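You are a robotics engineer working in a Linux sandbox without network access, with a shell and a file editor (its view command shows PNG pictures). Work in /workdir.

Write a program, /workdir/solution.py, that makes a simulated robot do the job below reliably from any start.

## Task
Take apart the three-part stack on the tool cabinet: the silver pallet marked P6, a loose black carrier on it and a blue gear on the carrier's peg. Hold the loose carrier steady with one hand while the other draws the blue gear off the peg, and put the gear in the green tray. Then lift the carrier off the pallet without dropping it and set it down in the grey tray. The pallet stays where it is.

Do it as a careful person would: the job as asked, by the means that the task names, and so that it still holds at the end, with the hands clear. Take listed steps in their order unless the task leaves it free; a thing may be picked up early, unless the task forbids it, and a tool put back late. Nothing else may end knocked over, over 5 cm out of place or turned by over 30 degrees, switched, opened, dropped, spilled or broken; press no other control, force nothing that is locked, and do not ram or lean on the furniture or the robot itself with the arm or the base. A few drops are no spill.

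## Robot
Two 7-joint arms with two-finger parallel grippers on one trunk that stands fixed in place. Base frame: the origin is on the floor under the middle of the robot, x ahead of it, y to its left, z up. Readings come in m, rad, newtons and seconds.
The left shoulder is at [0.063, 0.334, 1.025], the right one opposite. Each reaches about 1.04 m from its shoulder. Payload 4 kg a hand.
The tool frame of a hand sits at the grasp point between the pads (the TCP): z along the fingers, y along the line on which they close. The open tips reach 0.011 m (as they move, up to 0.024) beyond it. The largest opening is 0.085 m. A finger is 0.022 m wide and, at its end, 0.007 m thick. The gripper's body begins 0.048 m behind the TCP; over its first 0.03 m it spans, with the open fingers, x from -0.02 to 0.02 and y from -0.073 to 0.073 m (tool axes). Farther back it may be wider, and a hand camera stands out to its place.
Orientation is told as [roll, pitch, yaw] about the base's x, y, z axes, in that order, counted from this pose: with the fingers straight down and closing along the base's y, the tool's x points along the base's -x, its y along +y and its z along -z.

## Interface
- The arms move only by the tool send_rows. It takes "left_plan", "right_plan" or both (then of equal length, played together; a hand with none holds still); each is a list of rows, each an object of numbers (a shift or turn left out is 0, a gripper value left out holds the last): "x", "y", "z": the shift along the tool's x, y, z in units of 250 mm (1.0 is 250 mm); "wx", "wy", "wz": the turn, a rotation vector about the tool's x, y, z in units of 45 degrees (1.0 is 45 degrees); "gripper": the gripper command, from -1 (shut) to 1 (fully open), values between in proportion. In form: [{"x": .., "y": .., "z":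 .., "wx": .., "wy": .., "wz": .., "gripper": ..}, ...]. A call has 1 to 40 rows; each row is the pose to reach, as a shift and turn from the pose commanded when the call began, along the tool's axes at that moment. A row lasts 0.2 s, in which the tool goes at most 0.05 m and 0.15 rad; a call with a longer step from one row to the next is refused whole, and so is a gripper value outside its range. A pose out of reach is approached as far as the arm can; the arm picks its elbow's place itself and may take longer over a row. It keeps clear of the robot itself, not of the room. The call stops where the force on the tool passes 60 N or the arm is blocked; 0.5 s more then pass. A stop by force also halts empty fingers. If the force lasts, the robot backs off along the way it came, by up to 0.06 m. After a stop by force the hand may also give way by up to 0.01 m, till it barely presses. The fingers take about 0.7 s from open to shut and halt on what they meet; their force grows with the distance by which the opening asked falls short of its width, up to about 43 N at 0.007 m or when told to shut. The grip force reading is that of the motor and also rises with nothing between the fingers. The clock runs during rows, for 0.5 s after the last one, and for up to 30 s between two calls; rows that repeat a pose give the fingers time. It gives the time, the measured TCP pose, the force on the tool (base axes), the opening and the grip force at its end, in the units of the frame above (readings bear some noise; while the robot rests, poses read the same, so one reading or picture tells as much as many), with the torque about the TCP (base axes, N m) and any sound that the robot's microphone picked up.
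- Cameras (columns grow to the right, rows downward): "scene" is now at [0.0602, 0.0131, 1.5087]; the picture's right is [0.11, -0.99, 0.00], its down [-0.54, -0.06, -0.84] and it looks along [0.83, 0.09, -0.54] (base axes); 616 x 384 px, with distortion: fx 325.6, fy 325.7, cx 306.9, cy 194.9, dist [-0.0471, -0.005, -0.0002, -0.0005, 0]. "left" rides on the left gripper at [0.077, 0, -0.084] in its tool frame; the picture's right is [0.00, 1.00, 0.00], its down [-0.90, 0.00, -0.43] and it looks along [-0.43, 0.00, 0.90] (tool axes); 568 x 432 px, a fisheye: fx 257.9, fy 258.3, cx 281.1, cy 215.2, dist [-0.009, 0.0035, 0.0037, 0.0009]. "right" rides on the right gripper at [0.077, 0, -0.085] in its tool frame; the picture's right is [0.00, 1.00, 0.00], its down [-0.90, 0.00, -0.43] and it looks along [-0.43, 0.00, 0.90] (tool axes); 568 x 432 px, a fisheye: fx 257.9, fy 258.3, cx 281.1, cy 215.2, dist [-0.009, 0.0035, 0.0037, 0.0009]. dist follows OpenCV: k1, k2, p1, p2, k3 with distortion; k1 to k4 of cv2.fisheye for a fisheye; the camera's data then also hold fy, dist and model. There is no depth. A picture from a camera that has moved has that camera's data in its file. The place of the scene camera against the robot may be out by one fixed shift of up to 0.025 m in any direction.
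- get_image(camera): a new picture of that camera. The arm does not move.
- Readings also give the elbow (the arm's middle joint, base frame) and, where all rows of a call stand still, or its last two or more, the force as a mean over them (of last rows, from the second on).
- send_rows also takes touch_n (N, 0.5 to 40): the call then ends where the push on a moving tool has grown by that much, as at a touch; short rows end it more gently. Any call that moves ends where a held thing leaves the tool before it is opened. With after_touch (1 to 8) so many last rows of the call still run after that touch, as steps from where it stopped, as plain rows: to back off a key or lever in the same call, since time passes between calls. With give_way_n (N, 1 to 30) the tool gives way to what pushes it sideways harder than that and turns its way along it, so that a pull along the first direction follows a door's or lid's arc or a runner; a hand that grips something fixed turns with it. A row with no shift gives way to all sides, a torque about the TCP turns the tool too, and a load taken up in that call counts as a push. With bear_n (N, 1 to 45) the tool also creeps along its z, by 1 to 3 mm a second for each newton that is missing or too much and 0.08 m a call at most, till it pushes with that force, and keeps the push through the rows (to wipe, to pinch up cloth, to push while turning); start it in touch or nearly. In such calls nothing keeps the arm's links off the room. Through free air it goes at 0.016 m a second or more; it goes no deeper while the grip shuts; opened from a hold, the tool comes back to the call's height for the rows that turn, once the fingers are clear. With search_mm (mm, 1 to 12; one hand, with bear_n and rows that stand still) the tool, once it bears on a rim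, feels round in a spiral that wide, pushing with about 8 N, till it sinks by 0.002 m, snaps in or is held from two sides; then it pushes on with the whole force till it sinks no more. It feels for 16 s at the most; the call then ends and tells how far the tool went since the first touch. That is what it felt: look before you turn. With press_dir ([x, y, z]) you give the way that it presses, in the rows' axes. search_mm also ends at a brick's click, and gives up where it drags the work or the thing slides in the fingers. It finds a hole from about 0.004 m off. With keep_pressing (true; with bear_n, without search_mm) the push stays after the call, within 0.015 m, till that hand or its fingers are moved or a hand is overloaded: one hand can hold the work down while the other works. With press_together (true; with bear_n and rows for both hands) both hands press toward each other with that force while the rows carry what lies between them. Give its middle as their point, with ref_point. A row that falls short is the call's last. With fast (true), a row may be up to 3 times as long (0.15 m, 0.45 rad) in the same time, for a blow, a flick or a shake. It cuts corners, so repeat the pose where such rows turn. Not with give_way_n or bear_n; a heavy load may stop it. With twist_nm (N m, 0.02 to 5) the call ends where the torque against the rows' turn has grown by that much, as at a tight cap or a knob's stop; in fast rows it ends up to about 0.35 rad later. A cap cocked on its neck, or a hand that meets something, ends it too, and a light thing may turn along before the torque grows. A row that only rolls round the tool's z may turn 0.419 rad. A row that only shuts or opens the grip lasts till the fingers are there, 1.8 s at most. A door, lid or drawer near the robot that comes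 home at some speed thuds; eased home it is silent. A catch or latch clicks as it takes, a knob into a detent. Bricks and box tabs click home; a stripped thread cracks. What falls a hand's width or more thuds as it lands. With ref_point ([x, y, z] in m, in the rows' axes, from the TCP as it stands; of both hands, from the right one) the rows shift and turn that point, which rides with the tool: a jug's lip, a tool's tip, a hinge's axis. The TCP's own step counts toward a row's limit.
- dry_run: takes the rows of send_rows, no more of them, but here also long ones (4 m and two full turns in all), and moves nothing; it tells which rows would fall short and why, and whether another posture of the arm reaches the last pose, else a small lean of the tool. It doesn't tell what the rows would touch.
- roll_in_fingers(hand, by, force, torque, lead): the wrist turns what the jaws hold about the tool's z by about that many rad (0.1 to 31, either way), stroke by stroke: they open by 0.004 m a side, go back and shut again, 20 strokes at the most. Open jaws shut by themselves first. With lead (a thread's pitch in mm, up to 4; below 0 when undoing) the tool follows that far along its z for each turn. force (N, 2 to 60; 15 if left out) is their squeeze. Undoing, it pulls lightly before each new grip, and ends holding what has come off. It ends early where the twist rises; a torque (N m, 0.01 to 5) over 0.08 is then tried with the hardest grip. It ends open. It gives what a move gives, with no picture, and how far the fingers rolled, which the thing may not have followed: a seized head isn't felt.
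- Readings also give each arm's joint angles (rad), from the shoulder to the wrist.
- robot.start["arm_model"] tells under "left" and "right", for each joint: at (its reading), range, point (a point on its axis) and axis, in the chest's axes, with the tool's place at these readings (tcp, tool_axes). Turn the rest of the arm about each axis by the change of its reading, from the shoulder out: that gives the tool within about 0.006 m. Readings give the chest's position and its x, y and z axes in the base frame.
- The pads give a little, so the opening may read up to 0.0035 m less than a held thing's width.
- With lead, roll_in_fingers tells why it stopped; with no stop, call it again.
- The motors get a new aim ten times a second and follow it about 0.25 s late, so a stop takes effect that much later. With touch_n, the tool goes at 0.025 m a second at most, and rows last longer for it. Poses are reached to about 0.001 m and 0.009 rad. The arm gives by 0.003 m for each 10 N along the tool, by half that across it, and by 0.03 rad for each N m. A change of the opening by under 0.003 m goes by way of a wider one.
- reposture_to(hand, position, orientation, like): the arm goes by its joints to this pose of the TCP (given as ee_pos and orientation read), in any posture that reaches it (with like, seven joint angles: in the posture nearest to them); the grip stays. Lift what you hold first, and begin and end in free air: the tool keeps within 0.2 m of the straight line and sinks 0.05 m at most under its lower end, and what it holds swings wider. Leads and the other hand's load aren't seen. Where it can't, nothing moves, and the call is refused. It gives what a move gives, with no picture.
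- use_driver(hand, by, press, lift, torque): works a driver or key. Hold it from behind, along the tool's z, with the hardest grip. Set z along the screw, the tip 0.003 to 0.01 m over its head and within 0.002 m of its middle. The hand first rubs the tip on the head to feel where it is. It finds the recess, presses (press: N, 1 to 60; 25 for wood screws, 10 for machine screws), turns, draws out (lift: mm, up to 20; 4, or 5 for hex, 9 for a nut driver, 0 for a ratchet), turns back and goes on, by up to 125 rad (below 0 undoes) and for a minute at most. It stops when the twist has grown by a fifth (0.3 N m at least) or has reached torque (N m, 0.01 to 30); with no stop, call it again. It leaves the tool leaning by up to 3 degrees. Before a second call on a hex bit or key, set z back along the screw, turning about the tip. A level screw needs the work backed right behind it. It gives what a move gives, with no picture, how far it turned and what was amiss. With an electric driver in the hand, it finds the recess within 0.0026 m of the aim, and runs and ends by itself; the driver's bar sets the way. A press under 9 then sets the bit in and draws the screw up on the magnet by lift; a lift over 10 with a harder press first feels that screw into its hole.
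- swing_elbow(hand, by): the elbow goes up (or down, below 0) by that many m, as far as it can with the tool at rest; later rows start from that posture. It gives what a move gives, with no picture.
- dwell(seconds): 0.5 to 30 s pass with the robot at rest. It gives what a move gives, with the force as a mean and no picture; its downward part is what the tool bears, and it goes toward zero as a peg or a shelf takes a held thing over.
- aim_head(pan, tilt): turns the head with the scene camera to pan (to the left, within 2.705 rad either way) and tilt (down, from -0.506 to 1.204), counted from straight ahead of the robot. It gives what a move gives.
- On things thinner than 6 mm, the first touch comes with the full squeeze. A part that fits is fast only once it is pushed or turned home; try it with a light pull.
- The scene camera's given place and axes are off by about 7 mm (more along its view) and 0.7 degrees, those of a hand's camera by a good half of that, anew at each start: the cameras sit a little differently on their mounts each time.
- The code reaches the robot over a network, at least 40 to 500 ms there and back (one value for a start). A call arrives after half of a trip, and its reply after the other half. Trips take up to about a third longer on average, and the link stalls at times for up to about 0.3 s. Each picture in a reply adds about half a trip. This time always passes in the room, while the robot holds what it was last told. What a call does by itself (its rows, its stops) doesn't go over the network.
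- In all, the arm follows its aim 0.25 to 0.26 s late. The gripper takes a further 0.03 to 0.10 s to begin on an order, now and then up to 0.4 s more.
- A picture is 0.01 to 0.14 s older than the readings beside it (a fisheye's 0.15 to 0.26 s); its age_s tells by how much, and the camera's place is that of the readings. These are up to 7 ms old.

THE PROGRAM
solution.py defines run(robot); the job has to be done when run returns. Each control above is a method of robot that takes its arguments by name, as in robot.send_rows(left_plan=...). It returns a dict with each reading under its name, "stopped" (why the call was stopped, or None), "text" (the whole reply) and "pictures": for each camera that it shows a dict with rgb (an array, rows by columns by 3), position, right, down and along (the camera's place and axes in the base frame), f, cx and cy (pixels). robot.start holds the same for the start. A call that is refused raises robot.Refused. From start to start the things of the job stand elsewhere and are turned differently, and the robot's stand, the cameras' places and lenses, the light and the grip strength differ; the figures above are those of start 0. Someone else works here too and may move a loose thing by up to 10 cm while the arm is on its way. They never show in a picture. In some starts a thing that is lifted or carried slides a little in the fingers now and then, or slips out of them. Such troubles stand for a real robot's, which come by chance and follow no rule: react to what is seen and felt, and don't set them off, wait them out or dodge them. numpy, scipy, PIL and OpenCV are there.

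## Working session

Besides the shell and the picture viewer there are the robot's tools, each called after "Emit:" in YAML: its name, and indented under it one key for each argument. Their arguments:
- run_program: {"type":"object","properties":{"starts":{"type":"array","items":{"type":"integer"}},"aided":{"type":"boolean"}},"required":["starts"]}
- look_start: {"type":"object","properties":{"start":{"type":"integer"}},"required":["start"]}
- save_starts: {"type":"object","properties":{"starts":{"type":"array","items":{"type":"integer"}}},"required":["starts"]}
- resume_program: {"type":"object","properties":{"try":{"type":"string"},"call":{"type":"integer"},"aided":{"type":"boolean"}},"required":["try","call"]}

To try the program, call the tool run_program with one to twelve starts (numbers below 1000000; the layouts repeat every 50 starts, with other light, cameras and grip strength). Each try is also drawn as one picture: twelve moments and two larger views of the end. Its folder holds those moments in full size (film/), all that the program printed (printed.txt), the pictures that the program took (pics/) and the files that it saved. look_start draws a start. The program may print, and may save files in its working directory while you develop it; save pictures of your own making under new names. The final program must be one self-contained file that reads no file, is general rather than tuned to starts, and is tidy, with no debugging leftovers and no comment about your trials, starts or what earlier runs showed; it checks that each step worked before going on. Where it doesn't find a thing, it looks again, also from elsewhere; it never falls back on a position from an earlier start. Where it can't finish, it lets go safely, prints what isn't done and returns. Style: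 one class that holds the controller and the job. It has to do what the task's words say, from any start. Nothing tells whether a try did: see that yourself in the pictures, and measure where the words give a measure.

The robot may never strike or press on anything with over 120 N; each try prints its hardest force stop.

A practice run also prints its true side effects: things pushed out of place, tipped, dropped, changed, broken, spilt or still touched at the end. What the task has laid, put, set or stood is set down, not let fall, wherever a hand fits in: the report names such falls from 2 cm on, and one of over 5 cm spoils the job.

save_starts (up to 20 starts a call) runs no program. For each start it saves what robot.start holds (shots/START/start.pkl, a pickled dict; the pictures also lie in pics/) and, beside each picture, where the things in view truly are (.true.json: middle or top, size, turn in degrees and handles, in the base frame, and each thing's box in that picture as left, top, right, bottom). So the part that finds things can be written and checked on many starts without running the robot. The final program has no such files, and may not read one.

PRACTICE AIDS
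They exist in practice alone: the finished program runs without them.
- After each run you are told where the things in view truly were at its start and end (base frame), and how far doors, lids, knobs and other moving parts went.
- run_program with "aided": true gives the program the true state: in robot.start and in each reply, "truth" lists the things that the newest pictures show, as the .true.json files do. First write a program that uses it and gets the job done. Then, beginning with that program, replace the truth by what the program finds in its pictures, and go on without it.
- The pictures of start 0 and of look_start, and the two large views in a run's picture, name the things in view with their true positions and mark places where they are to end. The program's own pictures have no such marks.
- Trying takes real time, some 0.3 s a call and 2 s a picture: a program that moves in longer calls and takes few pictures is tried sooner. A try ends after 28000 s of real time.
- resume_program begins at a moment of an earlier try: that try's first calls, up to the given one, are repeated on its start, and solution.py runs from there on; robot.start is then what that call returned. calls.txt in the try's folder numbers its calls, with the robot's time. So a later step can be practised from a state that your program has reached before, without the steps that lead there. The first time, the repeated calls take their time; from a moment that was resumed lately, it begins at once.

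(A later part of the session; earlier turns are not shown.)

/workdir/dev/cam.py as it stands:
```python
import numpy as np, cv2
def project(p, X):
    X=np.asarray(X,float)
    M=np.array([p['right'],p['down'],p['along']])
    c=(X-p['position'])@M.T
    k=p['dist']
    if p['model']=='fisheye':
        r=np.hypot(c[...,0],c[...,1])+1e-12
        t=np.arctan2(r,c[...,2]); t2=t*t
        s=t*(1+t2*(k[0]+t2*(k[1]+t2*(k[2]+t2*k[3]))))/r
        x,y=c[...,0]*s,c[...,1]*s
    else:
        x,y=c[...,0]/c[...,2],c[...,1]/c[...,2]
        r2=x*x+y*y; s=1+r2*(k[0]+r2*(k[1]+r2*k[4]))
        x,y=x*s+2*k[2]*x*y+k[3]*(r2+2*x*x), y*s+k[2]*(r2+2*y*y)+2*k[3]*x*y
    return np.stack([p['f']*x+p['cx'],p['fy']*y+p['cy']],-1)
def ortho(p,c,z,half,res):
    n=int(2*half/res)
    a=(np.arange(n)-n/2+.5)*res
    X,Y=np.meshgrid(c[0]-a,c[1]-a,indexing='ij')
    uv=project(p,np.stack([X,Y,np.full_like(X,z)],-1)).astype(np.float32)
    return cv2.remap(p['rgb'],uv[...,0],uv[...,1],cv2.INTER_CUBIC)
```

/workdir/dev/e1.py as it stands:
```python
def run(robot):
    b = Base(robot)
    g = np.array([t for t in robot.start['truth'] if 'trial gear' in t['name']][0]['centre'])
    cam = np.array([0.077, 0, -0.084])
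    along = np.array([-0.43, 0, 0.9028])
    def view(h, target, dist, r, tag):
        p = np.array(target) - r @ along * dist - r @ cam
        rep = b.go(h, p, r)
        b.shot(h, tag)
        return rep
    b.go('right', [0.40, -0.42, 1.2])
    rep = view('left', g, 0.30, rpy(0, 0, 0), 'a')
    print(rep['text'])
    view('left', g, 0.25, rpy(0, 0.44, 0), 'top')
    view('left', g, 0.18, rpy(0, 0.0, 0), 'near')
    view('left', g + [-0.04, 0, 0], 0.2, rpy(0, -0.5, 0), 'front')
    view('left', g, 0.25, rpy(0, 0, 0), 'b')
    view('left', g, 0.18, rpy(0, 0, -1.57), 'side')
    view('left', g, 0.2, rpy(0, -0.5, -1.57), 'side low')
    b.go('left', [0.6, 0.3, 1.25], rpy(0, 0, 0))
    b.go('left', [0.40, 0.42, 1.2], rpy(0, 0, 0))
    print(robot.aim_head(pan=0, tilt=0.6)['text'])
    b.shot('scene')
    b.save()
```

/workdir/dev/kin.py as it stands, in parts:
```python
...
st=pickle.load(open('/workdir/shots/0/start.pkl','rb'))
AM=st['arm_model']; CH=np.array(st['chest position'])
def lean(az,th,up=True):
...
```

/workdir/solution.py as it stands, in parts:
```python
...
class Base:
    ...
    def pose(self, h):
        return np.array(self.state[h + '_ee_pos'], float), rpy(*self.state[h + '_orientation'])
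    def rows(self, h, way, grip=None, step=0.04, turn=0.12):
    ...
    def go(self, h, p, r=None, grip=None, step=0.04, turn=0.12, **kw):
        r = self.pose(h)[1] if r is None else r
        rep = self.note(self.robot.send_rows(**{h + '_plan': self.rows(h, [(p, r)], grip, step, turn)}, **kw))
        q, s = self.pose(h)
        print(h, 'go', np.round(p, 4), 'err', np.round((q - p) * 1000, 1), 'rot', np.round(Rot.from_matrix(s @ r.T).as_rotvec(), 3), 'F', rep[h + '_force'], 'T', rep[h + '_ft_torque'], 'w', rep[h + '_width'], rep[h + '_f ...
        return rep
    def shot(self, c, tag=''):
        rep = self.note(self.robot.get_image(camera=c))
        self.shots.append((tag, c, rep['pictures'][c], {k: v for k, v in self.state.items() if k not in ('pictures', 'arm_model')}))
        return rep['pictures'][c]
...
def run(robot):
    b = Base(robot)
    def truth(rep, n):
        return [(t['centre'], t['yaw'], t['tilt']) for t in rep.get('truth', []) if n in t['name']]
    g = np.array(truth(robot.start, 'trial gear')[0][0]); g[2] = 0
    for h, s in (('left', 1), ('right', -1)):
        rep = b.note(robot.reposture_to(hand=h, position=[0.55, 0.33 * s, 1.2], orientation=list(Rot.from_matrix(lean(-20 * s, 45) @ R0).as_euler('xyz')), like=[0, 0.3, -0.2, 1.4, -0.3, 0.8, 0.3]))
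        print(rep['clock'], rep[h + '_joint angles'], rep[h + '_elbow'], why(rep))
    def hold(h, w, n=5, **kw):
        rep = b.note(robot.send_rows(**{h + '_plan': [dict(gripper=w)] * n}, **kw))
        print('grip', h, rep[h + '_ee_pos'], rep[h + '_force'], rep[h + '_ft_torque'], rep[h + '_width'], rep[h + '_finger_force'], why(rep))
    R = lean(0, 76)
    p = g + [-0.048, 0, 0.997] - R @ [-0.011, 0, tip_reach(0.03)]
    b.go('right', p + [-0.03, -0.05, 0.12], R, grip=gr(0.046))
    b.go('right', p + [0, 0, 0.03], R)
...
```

```bash
cd /workdir; cat > dev/job.py <<'E'
"""Take apart a pallet / carrier / gear stack with two arms.

One hand pinches the carrier's near tab while the other draws the gear off the
peg and sets it in the green tray; the carrier is then lifted by its peg and set
in the grey tray. Things are located by fitting their outlines to the pictures,
in a filter that also learns how each camera sits on its mount.
"""
from itertools import product
from types import SimpleNamespace

import cv2
import numpy as np
from scipy.ndimage import map_coordinates
from scipy.spatial.transform import Rotation

UP = np.array([0.0, 0.0, 1.0])
DEG = np.pi / 180


class StackJob:
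    # The parts, in m; heights count from the cabinet's top.
    CABINET_HEIGHT = 0.96
    PALLET_HALF, PALLET_TOP = (0.0775, 0.0675), 0.037
    PLATE_HALF, TAB_HALF, PLATE_THICK = (0.041, 0.030), (0.063, 0.016), 0.005
    PEG_RADIUS, PEG_TOP = 0.009, 0.025
    GEAR_RADIUS, GEAR_HEIGHT = 0.034, 0.037
    TRAY_HALF, TRAY_INNER, TRAY_RIM, TRAY_FLOOR, TRAY_TAPER = (0.1, 0.07), (0.093, 0.063), 0.07, 0.004, 0.09

    # The robot.
    FINGERS_DOWN = np.diag([-1.0, 1.0, -1.0])
    OPEN, WRIST_TO_TCP, WRIST_REACH = 0.085, 0.31, 0.726
    SIDE = {'left': 1, 'right': -1}
    ELBOW_UP = [0.1, 0.3, -0.1, 1.4, -0.1, 1.0, 0.2]
    WRIST_LOW = [0.5, 0.6, -0.2, 1.85, -1.1, -0.95, 0.3]

    # The filter's state: the cabinet's height, x / y / yaw of each thing, for each
    # camera its turn, shift and edge bloom, and the shake of the present picture.
    SLOT = {'top': slice(0, 1), 'pallet': slice(1, 4), 'carrier': slice(4, 7), 'green': slice(7, 10),
            'grey': slice(10, 13), 'scene': slice(13, 20), 'left': slice(20, 27), 'right': slice(27, 34),
            'shake': slice(34, 40)}
    UNKNOWN = [0.1, 0.1, 0.5]
    SHAKE = [0.0015] * 3 + [0.0004] * 3

    class Stuck(Exception):
        """The job can't go on."""

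    def __init__(self, robot):
        self.robot = robot
        self.reading = dict(robot.start)
        self.aim = {hand: self.pose(hand) for hand in self.SIDE}
        self.held = {hand: None for hand in self.SIDE}
        self.gear_on_peg = True
        self.carrier_rest = self.PALLET_TOP
        self.gear_hand, self.carrier_hand = 'left', 'right'
        self.todo = ['draw the gear off the peg', 'put the gear in the green tray', 'put the carrier in the grey tray']
        self.found = set()
        self.state = np.zeros(40)
        self.state[0] = self.CABINET_HEIGHT
        head, wrist = [0.012] * 3 + [0.018] * 3 + [0.4], [0.007] * 3 + [0.004, 0.004, 0.006, 0.5]
        self.cov = np.diag(np.square([0.005] + self.UNKNOWN * 4 + head + wrist * 2 + self.SHAKE))

    # ------------------------------------------------------------------ geometry

    @staticmethod
    def turn(yaw):
        return Rotation.from_rotvec([0, 0, yaw]).as_matrix()

    @staticmethod
    def lean(heading, tilt):
        """Tool axes with the fingers tilted from straight down toward a heading, camera uppermost."""
        z = np.array([np.sin(tilt) * np.cos(heading), np.sin(tilt) * np.sin(heading), -np.cos(tilt)])
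        y = np.array([np.sin(heading), -np.cos(heading), 0.0])
        return np.column_stack([np.cross(y, z), y, z])

    @staticmethod
    def tip_reach(width):
        """How far the finger tips stand beyond the TCP at this opening."""
        return np.sqrt(0.0575 ** 2 - (width / 2 - 0.0057) ** 2) - 0.033

    @staticmethod
    def prism(corners, low, high, gap=0.007):
        """Points on the sides of a polygon drawn out along the third axis."""
        corners = np.array(corners, float)
        ring = np.vstack([np.linspace(a, b, int(np.linalg.norm(b - a) / gap) + 2)[:-1]
                          for a, b in zip(corners, np.roll(corners, -1, 0))])
        return np.vstack([np.column_stack([ring, np.full(len(ring), level)])
                          for level in np.linspace(low, high, int((high - low) / gap) + 2)])

    @staticmethod
    def box(half_x, half_y):
        return [(half_x, half_y), (-half_x, half_y), (-half_x, -half_y), (half_x, -half_y)]

    @classmethod
    def cylinder(cls, radius, low, high):
        angles = np.arange(24) * 15 * DEG
        return cls.prism(radius * np.column_stack([np.cos(angles), np.sin(angles)]), low, high, 0.01)

    @classmethod
    def hand_parts(cls, width):
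        """The gripper as convex lumps of points in the tool frame."""
        tip, half, shut = cls.tip_reach(width), width / 2, 1 - width / cls.OPEN

        def lump(corners, low, high):
            return cls.prism(corners, low, high)[:, [2, 0, 1]]

        finger = [lump([(half, tip), (half + 0.007, tip), (half + 0.009, tip - 0.038), (half, tip - 0.038)], -0.011, 0.011),
                  lump([(half + 0.007, tip - 0.028), (half + 0.031, tip - 0.048), (0.069 - 0.007 * shut, 0.024 * shut - 0.09),
                        (0.035, -0.092), (half + 0.005, tip - 0.05)], -0.014, 0.014),
                  lump([(half + 0.003, tip - 0.039), (half + 0.014, tip - 0.042), (0.02, -0.08), (0.007, -0.075)], -0.02, 0.02)]
        palm = lump([(-0.02, -0.063), (0.02, -0.063), (0.043, -0.078), (0.043, -0.1), (-0.043, -0.1), (-0.043, -0.078)], -0.03, 0.03)
        plug = lump(np.add(cls.box(0.013, 0.019), (0, -0.106)), -0.056, -0.03)
        camera = lump(np.add(cls.box(0.013, 0.016), (0, -0.096)), 0.067, 0.099)
        visor = lump(np.add(cls.box(0.047, 0.015), (0, -0.155)), 0.039, 0.075)
        return finger + [part * [1, -1, 1] for part in finger] + [palm, plug, cls.cylinder(0.038, -0.2, -0.1), camera, visor]

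    @classmethod
    def carrier_corners(cls):
        (px, py), (tx, ty) = cls.PLATE_HALF, cls.TAB_HALF
        end = [(px, -py), (px, -ty), (tx, -ty), (tx, ty), (px, ty), (px, py)]
        return end + [(-x, -y) for x, y in end]

    @classmethod
    def carrier_parts(cls):
        """The carrier's lumps about the middle of its underside."""
        return [cls.prism(cls.box(*cls.PLATE_HALF), 0, cls.PLATE_THICK), cls.prism(cls.box(*cls.TAB_HALF), 0, cls.PLATE_THICK),
                cls.cylinder(cls.PEG_RADIUS, cls.PLATE_THICK, cls.PEG_TOP)]

    def place(self, name, height=0.0, state=None):
        """A thing's middle at a height over the cabinet's top, and its axes."""
        state = self.state if state is None else state
        x, y, yaw = state[self.SLOT[name]]
        return np.array([x, y, state[0] + height]), self.turn(yaw)

    def shoulder(self, hand):
        return np.add(self.reading['chest position'], self.robot.start['arm_model'][hand]['point'][1])

    def heading(self, hand, point):
        way = point - self.shoulder(hand)
        return np.arctan2(way[1], way[0])

    def reaches(self, hand, position, axes):
        return np.linalg.norm(position - self.WRIST_TO_TCP * axes[:, 2] - self.shoulder(hand)) < self.WRIST_REACH

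    # -------------------------------------------------------------------- motion

    def call(self, control, **arguments):
        reply = getattr(self.robot, control)(**arguments)
        self.reading.update(reply)
        return reply

    def pose(self, hand):
        turn = Rotation.from_euler('xyz', self.reading[hand + '_orientation']).as_matrix()
        return np.array(self.reading[hand + '_ee_pos'], float), turn @ self.FINGERS_DOWN

    def width(self, hand):
        return self.reading[hand + '_width']

    def send(self, hand, poses, width=None, **options):
        """Send one row a pose; tell whether the last one was reached."""
        for first in range(0, len(poses), 40):
            origin, axes = self.aim[hand]
            rows = []
            for position, turned in poses[first:first + 40]:
                shift = axes.T @ (position - origin) / 0.25
                turn = Rotation.from_matrix(axes.T @ turned).as_rotvec() / (45 * DEG)
                row = dict(zip(('x', 'y', 'z', 'wx', 'wy', 'wz'), map(float, [*shift, *turn])))
                if width is not None:
                    row['gripper'] = float(2 * width / self.OPEN - 1)
                rows.append(row)
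            reply = self.call('send_rows', **{hand + '_plan': rows}, **options)
            self.aim[hand] = position, turned
            at, facing = self.pose(hand)
            if (reply['stopped'] or 'out of reach' in reply['text'] or np.linalg.norm(at - position) > 0.005
                    or Rotation.from_matrix(facing.T @ turned).magnitude() > 0.03):
                self.aim[hand] = at, facing
                return False
        return True

    @staticmethod
    def line(start, end, step, ease=True):
        """Poses on the straight way between two, at most a step apart."""
        turn = Rotation.from_matrix(start[1].T @ end[1]).as_rotvec()
        count = max(np.linalg.norm(end[0] - start[0]) / step, np.linalg.norm(turn) / min(0.14, 4 * step))
        shares = np.linspace(0, 1, int(count * (1.5 if ease else 1)) + 2)[1:]
        if ease:
            shares = shares ** 2 * (3 - 2 * shares)
        return [(start[0] + share * (end[0] - start[0]), start[1] @ Rotation.from_rotvec(share * turn).as_matrix())
                for share in shares]

    def move(self, hand, position, axes=None, width=None, step=0.045):
        goal = np.array(position, float), self.aim[hand][1] if axes is None else axes
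        return self.send(hand, self.line(self.aim[hand], goal, step) + [goal], width)

    def go(self, hand, position, axes=None, width=None, step=0.045):
        """A move that has to get there."""
        if not self.move(hand, position, axes, width, step):
            raise self.Stuck(f'the {hand} hand did not get to {np.round(position, 3)}')

    def feel(self, hand, position, slow=0.012):
        """Go toward a position, over the last stretch slowly, and stop at a touch; tell how far is left."""
        start, axes = self.aim[hand]
        way = np.linalg.norm(position - start)
        near = position + (start - position) * min(1.0, slow / max(way, 1e-6))
        poses = self.line((start, axes), (near, axes), 0.005, False) + self.line((near, axes), (position, axes), 0.0016, False)
        if self.send(hand, poses, touch_n=3.5):
            return 0.0
        return np.linalg.norm(position - self.pose(hand)[0])

    def grip(self, hand, width):
        self.send(hand, [self.aim[hand]] * 3, width)
        return self.width(hand)

    def swing(self, hand, position, axes, posture):
        """Go through free air to a pose, in a given posture of the arm."""
        angles = Rotation.from_matrix(axes @ self.FINGERS_DOWN).as_euler('xyz')
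        try:
            self.call('reposture_to', hand=hand, position=[float(v) for v in position],
                      orientation=[float(v) for v in angles], like=posture)
        except self.robot.Refused as refusal:
            print('reposture refused', refusal)
        self.call('dwell', seconds=0.5)
        self.aim[hand] = self.pose(hand)
        if np.linalg.norm(self.aim[hand][0] - position) > 0.01:
            self.go(hand, position, axes)

    def rise(self, hand, height, step=0.02):
        """Go straight up till the TCP is that high over the cabinet's top."""
        position = self.aim[hand][0]
        gap = self.state[0] + height - position[2]
        return gap < 0.002 or self.move(hand, position + gap * UP, step=step)

    def rest_pose(self, hand):
        position = self.shoulder(hand) + [0.45, 0.05 * self.SIDE[hand], 0.17]
        return position, self.lean(0.0, 25 * DEG)

    # -------------------------------------------------------------------- seeing

    def project(self, view, points, state=None):
        state = self.state if state is None else state
        picture = view.picture
        fix = state[self.SLOT[view.camera]][:6] + state[self.SLOT['shake']]
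        shift = fix[3:] if view.camera == 'scene' else fix[3:] @ view.axes
        local = (points - picture['position'] - shift) @ view.axes.T @ Rotation.from_rotvec(fix[:3]).as_matrix()
        x, y, z = np.moveaxis(local, -1, 0)
        k, radius = picture['dist'], np.hypot(x, y) + 1e-9
        angle = np.arctan2(radius, z)
        if picture['model'] == 'fisheye':
            scale = angle * np.polyval([k[3], k[2], k[1], k[0], 1], angle ** 2) / radius
            u, v = x * scale, y * scale
        else:
            x, y = x / np.maximum(z, 1e-3), y / np.maximum(z, 1e-3)
            square = np.minimum(x * x + y * y, 2.5)
            scale = np.polyval([k[4], k[1], k[0], 1], square)
            u = x * scale + 2 * k[2] * x * y + k[3] * (square + 2 * x * x)
            v = y * scale + 2 * k[3] * x * y + k[2] * (square + 2 * y * y)
        pixels = np.stack([picture['f'] * u + picture['cx'], picture['fy'] * v + picture['cy']], -1)
        return np.where((angle < 1.4)[..., None], pixels, -1e4)

    def shadow(self, view, lumps, margin=0):
        """The pixels that these convex lumps cover."""
        mask = np.zeros(view.grey.shape, np.uint8)
        for lump in lumps:
            pixels = self.project(view, lump)
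            pixels = pixels[np.abs(pixels).max(1) < 3000]
            if len(pixels) > 2:
                cv2.fillConvexPoly(mask, cv2.convexHull(np.round(pixels * 8).astype(np.int32)), 1, shift=3)
        return cv2.dilate(mask, np.ones((2 * margin + 1,) * 2, np.uint8)) > 0

    def snap(self, camera):
        """A new picture, with its colours sorted and the robot's own parts marked as hidden."""
        if camera != 'scene':
            self.call('dwell', seconds=0.5)
        picture = self.call('get_image', camera=camera)['pictures'][camera]
        red, green, blue = cv2.split(cv2.GaussianBlur(picture['rgb'].astype(np.float32), (0, 0), 0.7))
        view = SimpleNamespace(camera=camera, picture=picture, grey=(red + 2 * green + blue) / 4,
                               axes=np.array([picture['right'], picture['down'], picture['along']]))
        view.green = green > 1.15 * np.maximum(red, blue) + 4
        view.blue = (blue > 1.25 * red + 8) & (blue > 1.08 * green)
        lumps = []
        for hand in self.SIDE:
            position, axes = self.pose(hand)
            parts = self.hand_parts(self.width(hand))[:-4 if hand == camera else None]
            lumps += [part @ axes.T + position for part in parts + (self.held[hand] or [])]
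            if camera == 'scene':
                wrist = position - self.WRIST_TO_TCP * axes[:, 2]
                joints = [position - 0.2 * axes[:, 2], wrist, np.array(self.reading[hand + '_elbow']), self.shoulder(hand)]
                ball = 0.05 * np.vstack([view.axes, -view.axes])
                lumps += [(np.linspace(a, b, 8)[:, None] + ball).reshape(-1, 3) for a, b in zip(joints, joints[1:])]
        view.hidden = self.shadow(view, lumps, 4)
        rows, columns = np.indices(view.grey.shape)
        if picture['model'] == 'fisheye':
            view.hidden |= np.hypot(columns - picture['cx'], rows - picture['cy']) > 1.04 * picture['f']
        return view

    def outline(self, name):
        """Points on a thing's outline, the way from bright to dark at each, and its height."""
        corners, margin, gap, sign, height = {
            'pallet': (self.box(*self.PALLET_HALF), 0.006, 0.009, 1, self.PALLET_TOP),
            'carrier': (self.carrier_corners(), 0.003, 0.006, -1, self.carrier_rest + self.PLATE_THICK),
        }.get(name, (self.box(*self.TRAY_HALF), 0.018, 0.009, 1, self.TRAY_RIM))
        corners, points, normals = np.pad(corners, ((0, 0), (0, 1))), [], []
        for a, b in zip(corners, np.roll(corners, -1, 0)):
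            length = np.linalg.norm(b - a)
            way = (b - a) / length
            for along in np.linspace(margin, length - margin, int((length - 2 * margin) / gap) + 2):
                points.append(a + along * way)
                normals.append(sign * np.cross(way, UP))
        return np.array(points), np.array(normals), height

    def edge_points(self, view, name, outline, state):
        points, normals, height = outline
        middle, axes = self.place(name, height, state)
        points, normals = points @ axes.T + middle, normals @ axes.T
        if name == 'carrier':
            facing = np.sum((view.picture['position'] - points) * normals, 1) < 0
            points = points - np.outer(facing, self.PLATE_THICK * UP)
        return points, normals

    def match(self, view, name, outline, state, reach):
        """For each outline point the nearest fitting edge in the picture."""
        points, normals = self.edge_points(view, name, outline, state)
        pixels = self.project(view, points, state)
        along = self.project(view, points + 0.001 * np.cross(normals, UP), state) - pixels
        across = along[:, ::-1] * [1, -1] / (np.linalg.norm(along, axis=1, keepdims=True) + 1e-9)
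        across *= np.sign(np.sum((self.project(view, points + 0.001 * normals, state) - pixels) * across, 1))[:, None]
        hidden = view.hidden
        if self.gear_on_peg and name in ('pallet', 'carrier'):
            seat = self.place('carrier', self.PALLET_TOP + self.PLATE_THICK, state)[0]
            hidden = hidden | self.shadow(view, [self.cylinder(self.GEAR_RADIUS, 0, self.GEAR_HEIGHT) + seat], 2)
        visible = map_coordinates(hidden, pixels.T[::-1], order=0, cval=True) == 0
        steps = np.arange(-reach - 1.25, reach + 1.3, 0.25)
        samples = pixels[:, None] + steps[:, None] * across[:, None]
        profile = map_coordinates(view.grey, [samples[..., 1], samples[..., 0]], order=1, mode='nearest')
        drop, steps = profile[:, :-8] - profile[:, 8:], steps[4:-4]
        peak = (drop[:, 1:-1] >= drop[:, :-2]) & (drop[:, 1:-1] > drop[:, 2:]) & (drop[:, 1:-1] > 7)
        merit = peak * np.sqrt(np.abs(drop[:, 1:-1])) * np.exp(-0.5 * (steps[1:-1] / reach) ** 2)
        edges = pixels + steps[1:-1][merit.argmax(1), None] * across
        return SimpleNamespace(edges=edges, across=across, visible=visible, good=visible & peak.any(1))

    def fit(self, view, names, start, prior, cov):
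        """One filter step: the state that best joins the prior and the edges of the named things."""
        outlines = {name: self.outline(name) for name in names}
        active = np.r_[tuple(self.SLOT[key] for key in ('top', view.camera, 'shake', *names))]
        state, trust = start.copy(), np.linalg.inv(cov)

        def misses(trial):
            bloom = trial[self.SLOT[view.camera]][6]
            return np.concatenate([
                np.sum((self.project(view, self.edge_points(view, name, outlines[name], trial)[0], trial) - found.edges)
                       * found.across, 1)[found.good] + bloom for name, found in matches.items()])

        for reach in (4, 3, 2, 2) if view.camera == 'scene' else (10, 6, 4, 2, 2):
            matches = {name: self.match(view, name, outlines[name], state, reach) for name in names}
            for _ in range(2):
                miss = misses(state)
                slope = np.zeros((len(miss), len(state)))
                for index in active:
                    nudged = state.copy()
                    nudged[index] += 1e-5
                    slope[:, index] = (misses(nudged) - miss) / 1e-5
                weight = 1 / (1 + (miss / (0.35 * reach)) ** 2) ** 2
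                sure = trust + slope.T @ (weight[:, None] * slope)
                state -= np.linalg.solve(sure, slope.T @ (weight * miss) + trust @ (state - prior))
        visible = sum(found.visible.sum() for found in matches.values())
        return SimpleNamespace(state=state, cov=np.linalg.inv(sure), surprise=(state - prior) @ trust @ (state - prior),
                               support=np.sum(np.abs(misses(state)) < 1.0) / max(visible, 25))

    def search(self, view, name, around, span):
        """Where near a point the picture best shows this thing's outline and colour: x, y, yaw and a score."""
        cell, border = 0.004, 32
        count = int(span / cell)
        offsets = cell * np.arange(-count - border, count + border + 1)
        points, normals, height = self.outline(name)
        grid = np.stack(np.meshgrid(around[0] + offsets, around[1] + offsets, [self.state[0] + height], indexing='ij'), -1)
        pixels = self.project(view, grid[:, :, 0]).astype(np.float32)

        def flat(image, outside=0.0):
            return cv2.remap(image.astype(np.float32), pixels, None, cv2.INTER_LINEAR, borderValue=outside)

        def gather(image, spots):
            cells = np.round(spots[:, :2] / cell).astype(int) + border
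            return sum(image[i:i + 2 * count + 1, j:j + 2 * count + 1] for i, j in cells)

        seen = (flat(view.hidden, 1.0) < 0.1).astype(np.float32)
        light = np.log(flat(view.grey) + 10)
        slopes = np.gradient(light)
        pale = np.clip((light - np.percentile(light[seen > 0], 30) - 0.15) / 0.25, 0, 1) if seen.any() else seen
        pale = pale * (1 - flat(view.green | view.blue))
        inner = np.array(list(product(np.linspace(-1, 1, 5), np.linspace(-1, 1, 4), [0])))
        if name == 'pallet':
            flanks = np.array(list(product(np.linspace(-0.06, 0.03, 4), (-0.055, 0.055), [0])))
            patches = [(pale, flanks), (1 - pale, inner * [0.03, 0.018, 0])]
        elif name == 'carrier':
            patches = [(1 - pale, inner * [0.035, 0.022, 0])]
        else:
            patches = [(flat(view.green) if name == 'green' else pale, inner * [0.08, 0.05, 0])]
        best = np.zeros(4)
        for yaw in np.arange(-90, 90, 5) * DEG:
            axes, score = self.turn(yaw), 0.0
            for normal in np.unique(np.round(normals), axis=0):
                x, y, _ = axes @ normal
                edge = cv2.dilate(np.clip(-(slopes[0] * x + slopes[1] * y) / 0.15, 0, 1).astype(np.float32), None)
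                score = score + gather(edge * seen + 0.3 * (1 - seen), points[normals @ normal > 0.5] @ axes.T)
            score /= len(points)
            for colour, spots in patches:
                score *= gather(colour * seen + 0.75 * (1 - seen), spots @ axes.T) / len(spots)
            score = cv2.blur(score, (3, 3))
            i, j = np.unravel_index(score.argmax(), score.shape)
            if score[i, j] > best[3]:
                best = np.array([around[0] + offsets[i + border], around[1] + offsets[j + border], yaw, score[i, j]])
        return best

    def forget(self, state, cov, name, value, spread):
        slot = self.SLOT[name]
        state[slot] = value
        cov[slot, :], cov[:, slot] = 0, 0
        cov[slot, slot] = np.diag(np.square(spread))

    def locate(self, view, name):
        """Bring a thing's place up to date from a picture; tell whether it was seen."""
        slot, carrier = self.SLOT[name], self.SLOT['carrier']
        known = name in self.found
        around, span = (self.state[slot], 0.16) if known else (view.picture['position'] * [0, 1, 0] + [0.8, 0, 0], 0.48)
        if not known and view.camera != 'scene':
            around = self.pose(view.camera)[0]
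        *spot, score = self.search(view, name, around, span)
        if score < 0.25:
            return False
        if known:
            spot[2] += np.pi * np.round((self.state[slot][2] - spot[2]) / np.pi)
        names = ['pallet', 'carrier'] if name == 'pallet' and self.carrier_rest == self.PALLET_TOP else [name]
        for moved in (False, True) if known else (True,):
            prior, cov = self.state.copy(), self.cov.copy()
            if moved:
                self.forget(prior, cov, name, spot, self.UNKNOWN)
            if len(names) > 1:
                prior[carrier], cov[carrier, :] = prior[slot], cov[slot, :]
                cov[:, carrier] = cov[:, slot]
                cov[carrier, carrier] += np.diag(np.square([0.002, 0.002, 0.03]))
            start = prior.copy()
            for key in names:
                start[self.SLOT[key]] = spot
            result = self.fit(view, names, start, prior, cov)
            self.trace(view, name, score, moved, result)
            if result.support > 0.5 and result.surprise < 30:
                self.state, self.cov = result.state, result.cov
                self.forget(self.state, self.cov, 'shake', 0.0, self.SHAKE)
                self.found.add(name)
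                return True
        return False

    def trace(self, *values):
        pass

    # ------------------------------------------------------------------ planning

    def plan_drop(self, hand, load, width, tray):
        """The best tool pose for setting a load (points in the tool frame) on a tray's floor."""
        middle, frame = self.place(tray)
        floor, rim = middle[2] + self.TRAY_FLOOR, middle[2] + self.TRAY_RIM
        body = np.vstack(self.hand_parts(width) + self.hand_parts(self.release_width(width)) + [load.points])
        best = None
        for swing, tilt in product(np.arange(-80, 81, 8) * DEG, load.tilt + np.arange(-20, 13, 4) * DEG):
            if tilt < 14 * DEG:
                continue
            axes = self.lean(self.heading(hand, middle) + swing, tilt)
            height = floor - (load.points @ axes[2]).min()
            points = body @ axes.T + height * UP
            points = points[points[:, 2] < rim + 0.006]
            inset = self.TRAY_TAPER * np.maximum(rim - points[:, 2:], 0)
            local = (points @ frame)[:, :2]
            low, high = (local - inset).min(0), (local + inset).max(0)
            room = np.min(self.TRAY_INNER - (high - low) / 2)
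            position = np.append(middle[:2] - frame[:2, :2] @ (low + high) / 2, height)
            hover = position + (rim - floor + 0.022) * UP
            if not self.reaches(hand, hover, axes):
                continue
            merit = min(room, 0.012) + 0.1 * room - 0.025 * abs(tilt - load.tilt) - 0.002 * swing ** 2
            if best is None or merit > best.merit:
                best = SimpleNamespace(position=position, hover=hover, axes=axes, room=room, merit=merit, tip=tilt - load.tilt)
        return best

    def release_width(self, width):
        return min(self.OPEN, width + 0.012)

    def plan_pick(self, hand, lumps, width, poses, lift, tray):
        """Of these (position, heading, tilt), the grasp that is in reach and suits the tray best."""
        best = None
        for position, heading, tilt, cost in poses:
            axes = self.lean(heading, tilt)
            if not self.reaches(hand, position + lift * UP, axes):
                continue
            parts = [(lump - position) @ axes for lump in lumps]
            load = SimpleNamespace(parts=parts, points=np.vstack(parts), tilt=tilt)
            drop = self.plan_drop(hand, load, width, tray)
            merit = (drop.merit if drop else -1.0) - cost
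            if best is None or merit > best.merit:
                best = SimpleNamespace(position=position, heading=heading, tilt=tilt, axes=axes, load=load, merit=merit, drop=drop)
        if best is None:
            raise self.Stuck(f'the {hand} hand has no grasp within reach')
        return best

    # ----------------------------------------------------------------------- job

    def survey(self):
        for hand in self.SIDE:
            self.swing(hand, *self.rest_pose(hand), self.ELBOW_UP)
        for pan, tilt in ((0, 0.6), (0.3, 0.7), (-0.3, 0.5)):
            self.call('aim_head', pan=pan, tilt=tilt)
            view = self.snap('scene')
            for name in ('pallet', 'green', 'grey'):
                self.locate(view, name)
            if len(self.found) == 3:
                break
        else:
            raise self.Stuck('the pallet and both trays were not all found')

    def look(self, hand, *names):
        view = self.snap(hand)
        return all([self.locate(view, name) for name in names])

    def study_stack(self):
        """Look at the stack with the wrist rolled either way, which tells how the hand's camera sits."""
        hand = self.carrier_hand
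        for roll in (-35 * DEG, 35 * DEG):
            middle = self.place('pallet', self.PALLET_TOP)[0]
            axes = self.lean(self.heading(hand, middle), 45 * DEG)
            self.go(hand, middle - 0.1 * axes[:, 2] + 0.05 * UP, axes @ self.turn(roll))
            self.look(hand, 'pallet', 'green', 'grey')

    def tab_pose(self):
        middle, frame = self.place('carrier', self.PALLET_TOP)
        axes = frame @ self.lean(0.0, 76 * DEG)
        corner = [-0.011, 0, self.tip_reach(2 * self.TAB_HALF[1])]
        return middle + frame @ [-0.049, 0, 0] - axes @ corner, axes

    def hold_carrier(self):
        hand = self.carrier_hand
        position, axes = self.tab_pose()
        self.swing(hand, position + [-0.05, 0, 0.14], axes, self.WRIST_LOW)
        self.look(hand, 'pallet')
        position, axes = self.tab_pose()
        self.go(hand, position + [-0.015, 0, 0.05], axes, 0.048)
        self.look(hand, 'pallet')
        position, axes = self.tab_pose()
        self.go(hand, position + 0.025 * UP, axes, step=0.015)
        left = self.feel(hand, position - 0.005 * UP)
        print('tab touch', left)
        self.go(hand, np.append(position[:2], self.pose(hand)[0][2] + 0.0008), axes)
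        print('tab width', self.grip(hand, 0))

    def draw_gear(self):
        hand = self.gear_hand
        gear = self.cylinder(self.GEAR_RADIUS, 0, self.GEAR_HEIGHT)
        for back, up in ((0.06, 0.1), (0, 0.055)):
            seat, frame = self.place('carrier', self.PALLET_TOP + self.PLATE_THICK)
            heading = self.state[self.SLOT['carrier']][2] - 45 * DEG * self.SIDE[hand]
            poses = [(seat + 0.033 * UP, heading, tilt * DEG, 0.0001 * tilt) for tilt in range(26, 53, 2)]
            pick = self.plan_pick(hand, [gear + seat], 0.067, poses, 0.06, 'green')
            self.go(hand, pick.position + up * UP - back * pick.axes[:, 2] + [0, back * self.SIDE[hand], -back * 0.5], pick.axes, self.OPEN)
            self.look(hand, 'pallet')
        print('gear pick', pick.tilt / DEG, pick.drop.room, pick.drop.tip / DEG)
        position = self.place('carrier', self.PALLET_TOP + self.PLATE_THICK + 0.033)[0]
        self.go(hand, position + 0.04 * UP, step=0.015)
        print('gear feel', self.feel(hand, position, 0.0))
        print('gear width', self.grip(hand, 0))
        self.held[hand], self.gear_on_peg = pick.load.parts, False
        self.go(hand, position + 0.03 * UP, step=0.005)
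        self.go(hand, position + 0.055 * UP, step=0.015)
        return pick.load

    def deliver(self, hand, load, tray):
        for _ in range(2):
            drop = self.plan_drop(hand, load, self.width(hand), tray)
            self.go(hand, drop.hover, drop.axes, step=0.03)
            self.look(hand, tray)
        drop = self.plan_drop(hand, load, self.width(hand), tray)
        self.go(hand, drop.hover, drop.axes, step=0.03)
        print('drop', tray, drop.room, drop.tip / DEG)
        print('floor', self.feel(hand, drop.position - 0.005 * UP, 0.018))
        self.grip(hand, self.release_width(self.width(hand)))
        self.held[hand] = None
        self.go(hand, drop.hover, step=0.015)

    def lift_carrier(self):
        hand = self.carrier_hand
        self.grip(hand, 0.05)
        self.go(hand, self.aim[hand][0] + 0.03 * UP, step=0.01)
        self.go(hand, self.aim[hand][0] + [-0.05, 0, 0.11])
        middle, frame = self.place('carrier', self.PALLET_TOP)
        self.swing(hand, middle + [-0.08, 0.03 * self.SIDE[hand], 0.15], self.lean(self.heading(hand, middle), 42 * DEG), self.ELBOW_UP)
        self.look(hand, 'pallet', 'grey')
        middle, frame = self.place('carrier', self.PALLET_TOP)
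        corner = [-0.011, 0, self.tip_reach(2 * self.PEG_RADIUS)]
        poses = []
        for swing, tilt in product(np.arange(-48, 49, 12) * DEG, np.arange(22, 55, 4) * DEG):
            heading = self.heading(hand, middle) + swing
            poses.append((middle + (self.PLATE_THICK + 0.002) * UP - self.lean(heading, tilt) @ corner, heading, tilt, 0.002 * swing ** 2))
        pick = self.plan_pick(hand, [part @ frame.T + middle for part in self.carrier_parts()], 0.018, poses, 0.06, 'grey')
        print('carrier pick', pick.heading / DEG, pick.tilt / DEG, pick.drop.room, pick.drop.tip / DEG)
        self.go(hand, pick.position + 0.045 * UP, pick.axes, 0.045)
        self.look(hand, 'pallet')
        position = pick.position + self.place('carrier', self.PALLET_TOP)[0] - middle
        self.go(hand, position + 0.03 * UP, step=0.015)
        print('peg feel', self.feel(hand, position, 0.006))
        print('peg width', self.grip(hand, 0))
        self.held[hand] = pick.load.parts
        self.go(hand, position + 0.028 * UP, step=0.005)
        self.go(hand, position + 0.055 * UP, step=0.015)
        return pick.load

    def work(self):
        self.survey()
        self.study_stack()
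        self.hold_carrier()
        self.deliver(self.gear_hand, self.draw_gear(), 'green')
        self.look(self.gear_hand, 'green')
        self.go(self.gear_hand, *self.rest_pose(self.gear_hand), self.OPEN)
        self.deliver(self.carrier_hand, self.lift_carrier(), 'grey')
        self.carrier_rest = self.TRAY_FLOOR
        self.look(self.carrier_hand, 'grey')
        self.go(self.carrier_hand, *self.rest_pose(self.carrier_hand), self.OPEN)
        self.snap('scene')


def run(robot):
    StackJob(robot).work()
E
cat > dev/tail.py <<'E'


import pickle, time, traceback
class Rec:
    def __init__(self, robot):
        self.r, self.start, self.Refused, self.log = robot, robot.start, robot.Refused, [('start', {}, robot.start)]
    def __getattr__(self, name):
        def f(**kw):
            try:
                rep = getattr(self.r, name)(**kw)
            except self.Refused as e:
                self.log.append((name, kw, str(e))); OUT.append(f'REFUSED {name} {e}'); raise
            self.log.append((name, kw, rep))
            odd = [l for l in rep['text'].split('\n') if not l.startswith(('clock', 'left_', 'right_', 'chest', 'head pan', 'left joints allow', 'right joints allow', 'truth'))]
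            if odd and name != 'get_image': OUT.append(f'  [{len(self.log)-1} {rep["clock"]}] {name} {" | ".join(odd)[:260]}')
            return rep
        return f
OUT = []
_print = print
def print(*a):
    OUT.append(' '.join(str(round(float(v), 4)) if isinstance(v, float) else str(v) for v in a))
def trace(self, view, name, score, moved, r):
    OUT.append(f'  [{len(self.robot.log)-1}] {view.camera} {name} score {score:.2f} moved {moved} sup {r.support:.2f} sur {r.surprise:.1f} at {np.round(r.state[self.SLOT[name]] * [1000, 1000, 1 / DEG], 1)} top {r.state[0]*1000:.1f}')
StackJob.trace = trace
_run = run
def run(robot):
    rec = Rec(robot)
    try:
        _run(rec)
    except Exception:
        OUT.append(traceback.format_exc()); _print(traceback.format_exc()[-300:])
    pickle.dump(rec.log, open('log.pkl', 'wb'))
    open('out.txt', 'w').write('\n'.join(OUT) + '\n')
E
cat dev/job.py dev/tail.py > solution.py
cat > /tmp/t.py <<'E'
import sys,pickle,time,json; sys.path.insert(0,'/workdir/dev')
from job import *
st=pickle.load(open('/workdir/shots/0/start.pkl','rb'))
b=pickle.load(open('/workdir/runs/005_start0/shots.pkl','rb'))
class R:
    start=st
    def dwell(s,**k): return {}
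    def get_image(s,camera): return dict(s.cur[3],pictures={camera:s.cur[2]})
r=R(); j=StackJob(r)
j.trace=lambda view,name,score,moved,r: print(view.camera,name,round(score,2),moved,round(r.support,2),round(r.surprise,1),r.state[j.SLOT[name]].round(4),r.state[0].round(4))
for i in (0,3,4,7,8,9):
    r.cur=b[i]; t=time.time(); v=j.snap(b[i][1])
    for n in ('pallet','green','grey'): j.locate(v,n)
    print(time.time()-t)
E
python3 /tmp/t.py
```

```text
scene pallet 0.88 True 1.0 0.7 [ 0.7233 -0.0444 -0.0045] 0.9598
scene green 0.78 True 0.62 3.2 [ 0.7513  0.1555 -1.2703] 0.9594
scene grey 0.88 True 1.0 6.7 [ 0.8204 -0.2279 -1.4087] 0.9592
2.1693155765533447
right pallet 0.91 False 0.99 1.9 [ 0.7126 -0.0476  0.0056] 0.961
right green 0.85 False 0.85 6.8 [ 0.7414  0.1541 -1.2594] 0.9609
right grey 0.75 False 0.5 7.3 [ 0.8263 -0.2338 -1.3831] 0.9609
right grey 0.75 True 0.5 1.7 [ 0.828  -0.234  -1.3789] 0.9608
0.9540958404541016
right pallet 0.74 False 0.97 4.5 [ 0.7118 -0.0494  0.0051] 0.9605
right green 0.83 False 0.96 4.6 [ 0.742   0.1552 -1.2606] 0.9605
right grey 0.73 False 0.79 7.4 [ 0.8258 -0.2322 -1.3853] 0.9606
0.8788509368896484
left pallet 0.62 False 0.08 74.9 [ 0.7096 -0.0638 -0.0041] 0.9725
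left pallet 0.62 True 0.55 1.1 [ 0.7313 -0.0648  1.5839] 0.9599
left green 0.51 False 0.8 2.7 [ 0.747   0.1536 -1.2617] 0.9602
left grey 0.89 False 1.0 6.2 [ 0.8296 -0.2317 -1.3844] 0.9616
1.091470718383789
left pallet 0.7 False 0.2 52.5 [ 0.7113 -0.0471  1.5834] 0.9632
left pallet 0.7 True 0.91 8.3 [ 0.7123 -0.0535  3.149 ] 0.9602
left green 0.69 False 0.89 9.5 [ 0.75    0.1558 -1.2625] 0.958
left grey 0.89 False 0.88 6.6 [ 0.8336 -0.2317 -1.3876] 0.9581
0.8911545276641846
left pallet 0.31 False 0.54 7.9 [ 0.7161 -0.0492  3.1472] 0.9579
left green 0.35 False 0.32 0.6 [ 0.7502  0.1556 -1.2635] 0.9579
left green 0.35 True 0.44 0.0 [ 0.731   0.1131 -2.8271] 0.9579
left grey 0.97 False 1.0 3.0 [ 0.8348 -0.2314 -1.3854] 0.9579
0.5161395072937012
```

```bash
cd /workdir; cat > /tmp/o.py <<'E'
import sys; sys.path.insert(0,'/workdir/dev')
from cam import *; import pickle
from scipy.spatial.transform import Rotation as Rot
b=pickle.load(open('/workdir/runs/005_start0/shots.pkl','rb'));c=pickle.load(open('/workdir/runs/006_start0/shots.pkl','rb'))
FIX={'left':np.array([-0.0048,0.0006,0.0066,0.0019,0.0026,-0.0061]),'right':np.array([-0.0008,0.0021,0.0097,0.0024,0.0006,0.0047])}
def pj(p,X,fix):
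    M=np.array([p['right'],p['down'],p['along']])
    q=dict(p); q['position']=p['position']+fix[3:6]@M
    q['right'],q['down'],q['along']=Rot.from_rotvec(fix[:3]).as_matrix().T@M
    return project(q,X)
def ring(a,b,z,T):
    c=np.array([(a,b),(-a,b),(-a,-b),(a,-b),(a,b)]); P=np.vstack([np.linspace(c[i],c[i+1],20) for i in range(4)])
    return np.c_[P,np.full(len(P),z)]@Rot.from_euler('z',T[2],degrees=True).as_matrix().T+[T[0],T[1],0]
G=(0.752,0.159,-73); Y=(0.836,-0.24,-80)
ims=[]
for (t,cam,p,s),T in ((b[9],Y),(c[9],G),(c[11],Y),(c[6],G)):
    k=3; im=cv2.resize(p['rgb'],None,fx=k,fy=k,interpolation=cv2.INTER_CUBIC)
    for a,bb,z,col in ((0.1,0.07,1.03,(255,0,0)),(0.093,0.063,1.03,(0,0,255)),(0.087,0.057,0.964,(255,0,255))):
        u=(pj(p,ring(a,bb,z,T),FIX[cam])+0.5)*k-0.5
        for q in u: cv2.circle(im,tuple(int(v) for v in q),1,col,-1)
    m=((pj(p,np.array([T[0],T[1],1.01]),FIX[cam]))*k).astype(int)
    im=np.pad(im,((400,400),(450,450),(0,0)))
    ims.append(im[m[1]+100:m[1]+700,m[0]+50:m[0]+850])
cv2.imwrite('/tmp/m.png',np.vstack([np.hstack(ims[:2]),np.hstack(ims[2:])])[...,::-1])
E
python3 /tmp/o.py
```

```text
(no output)
```

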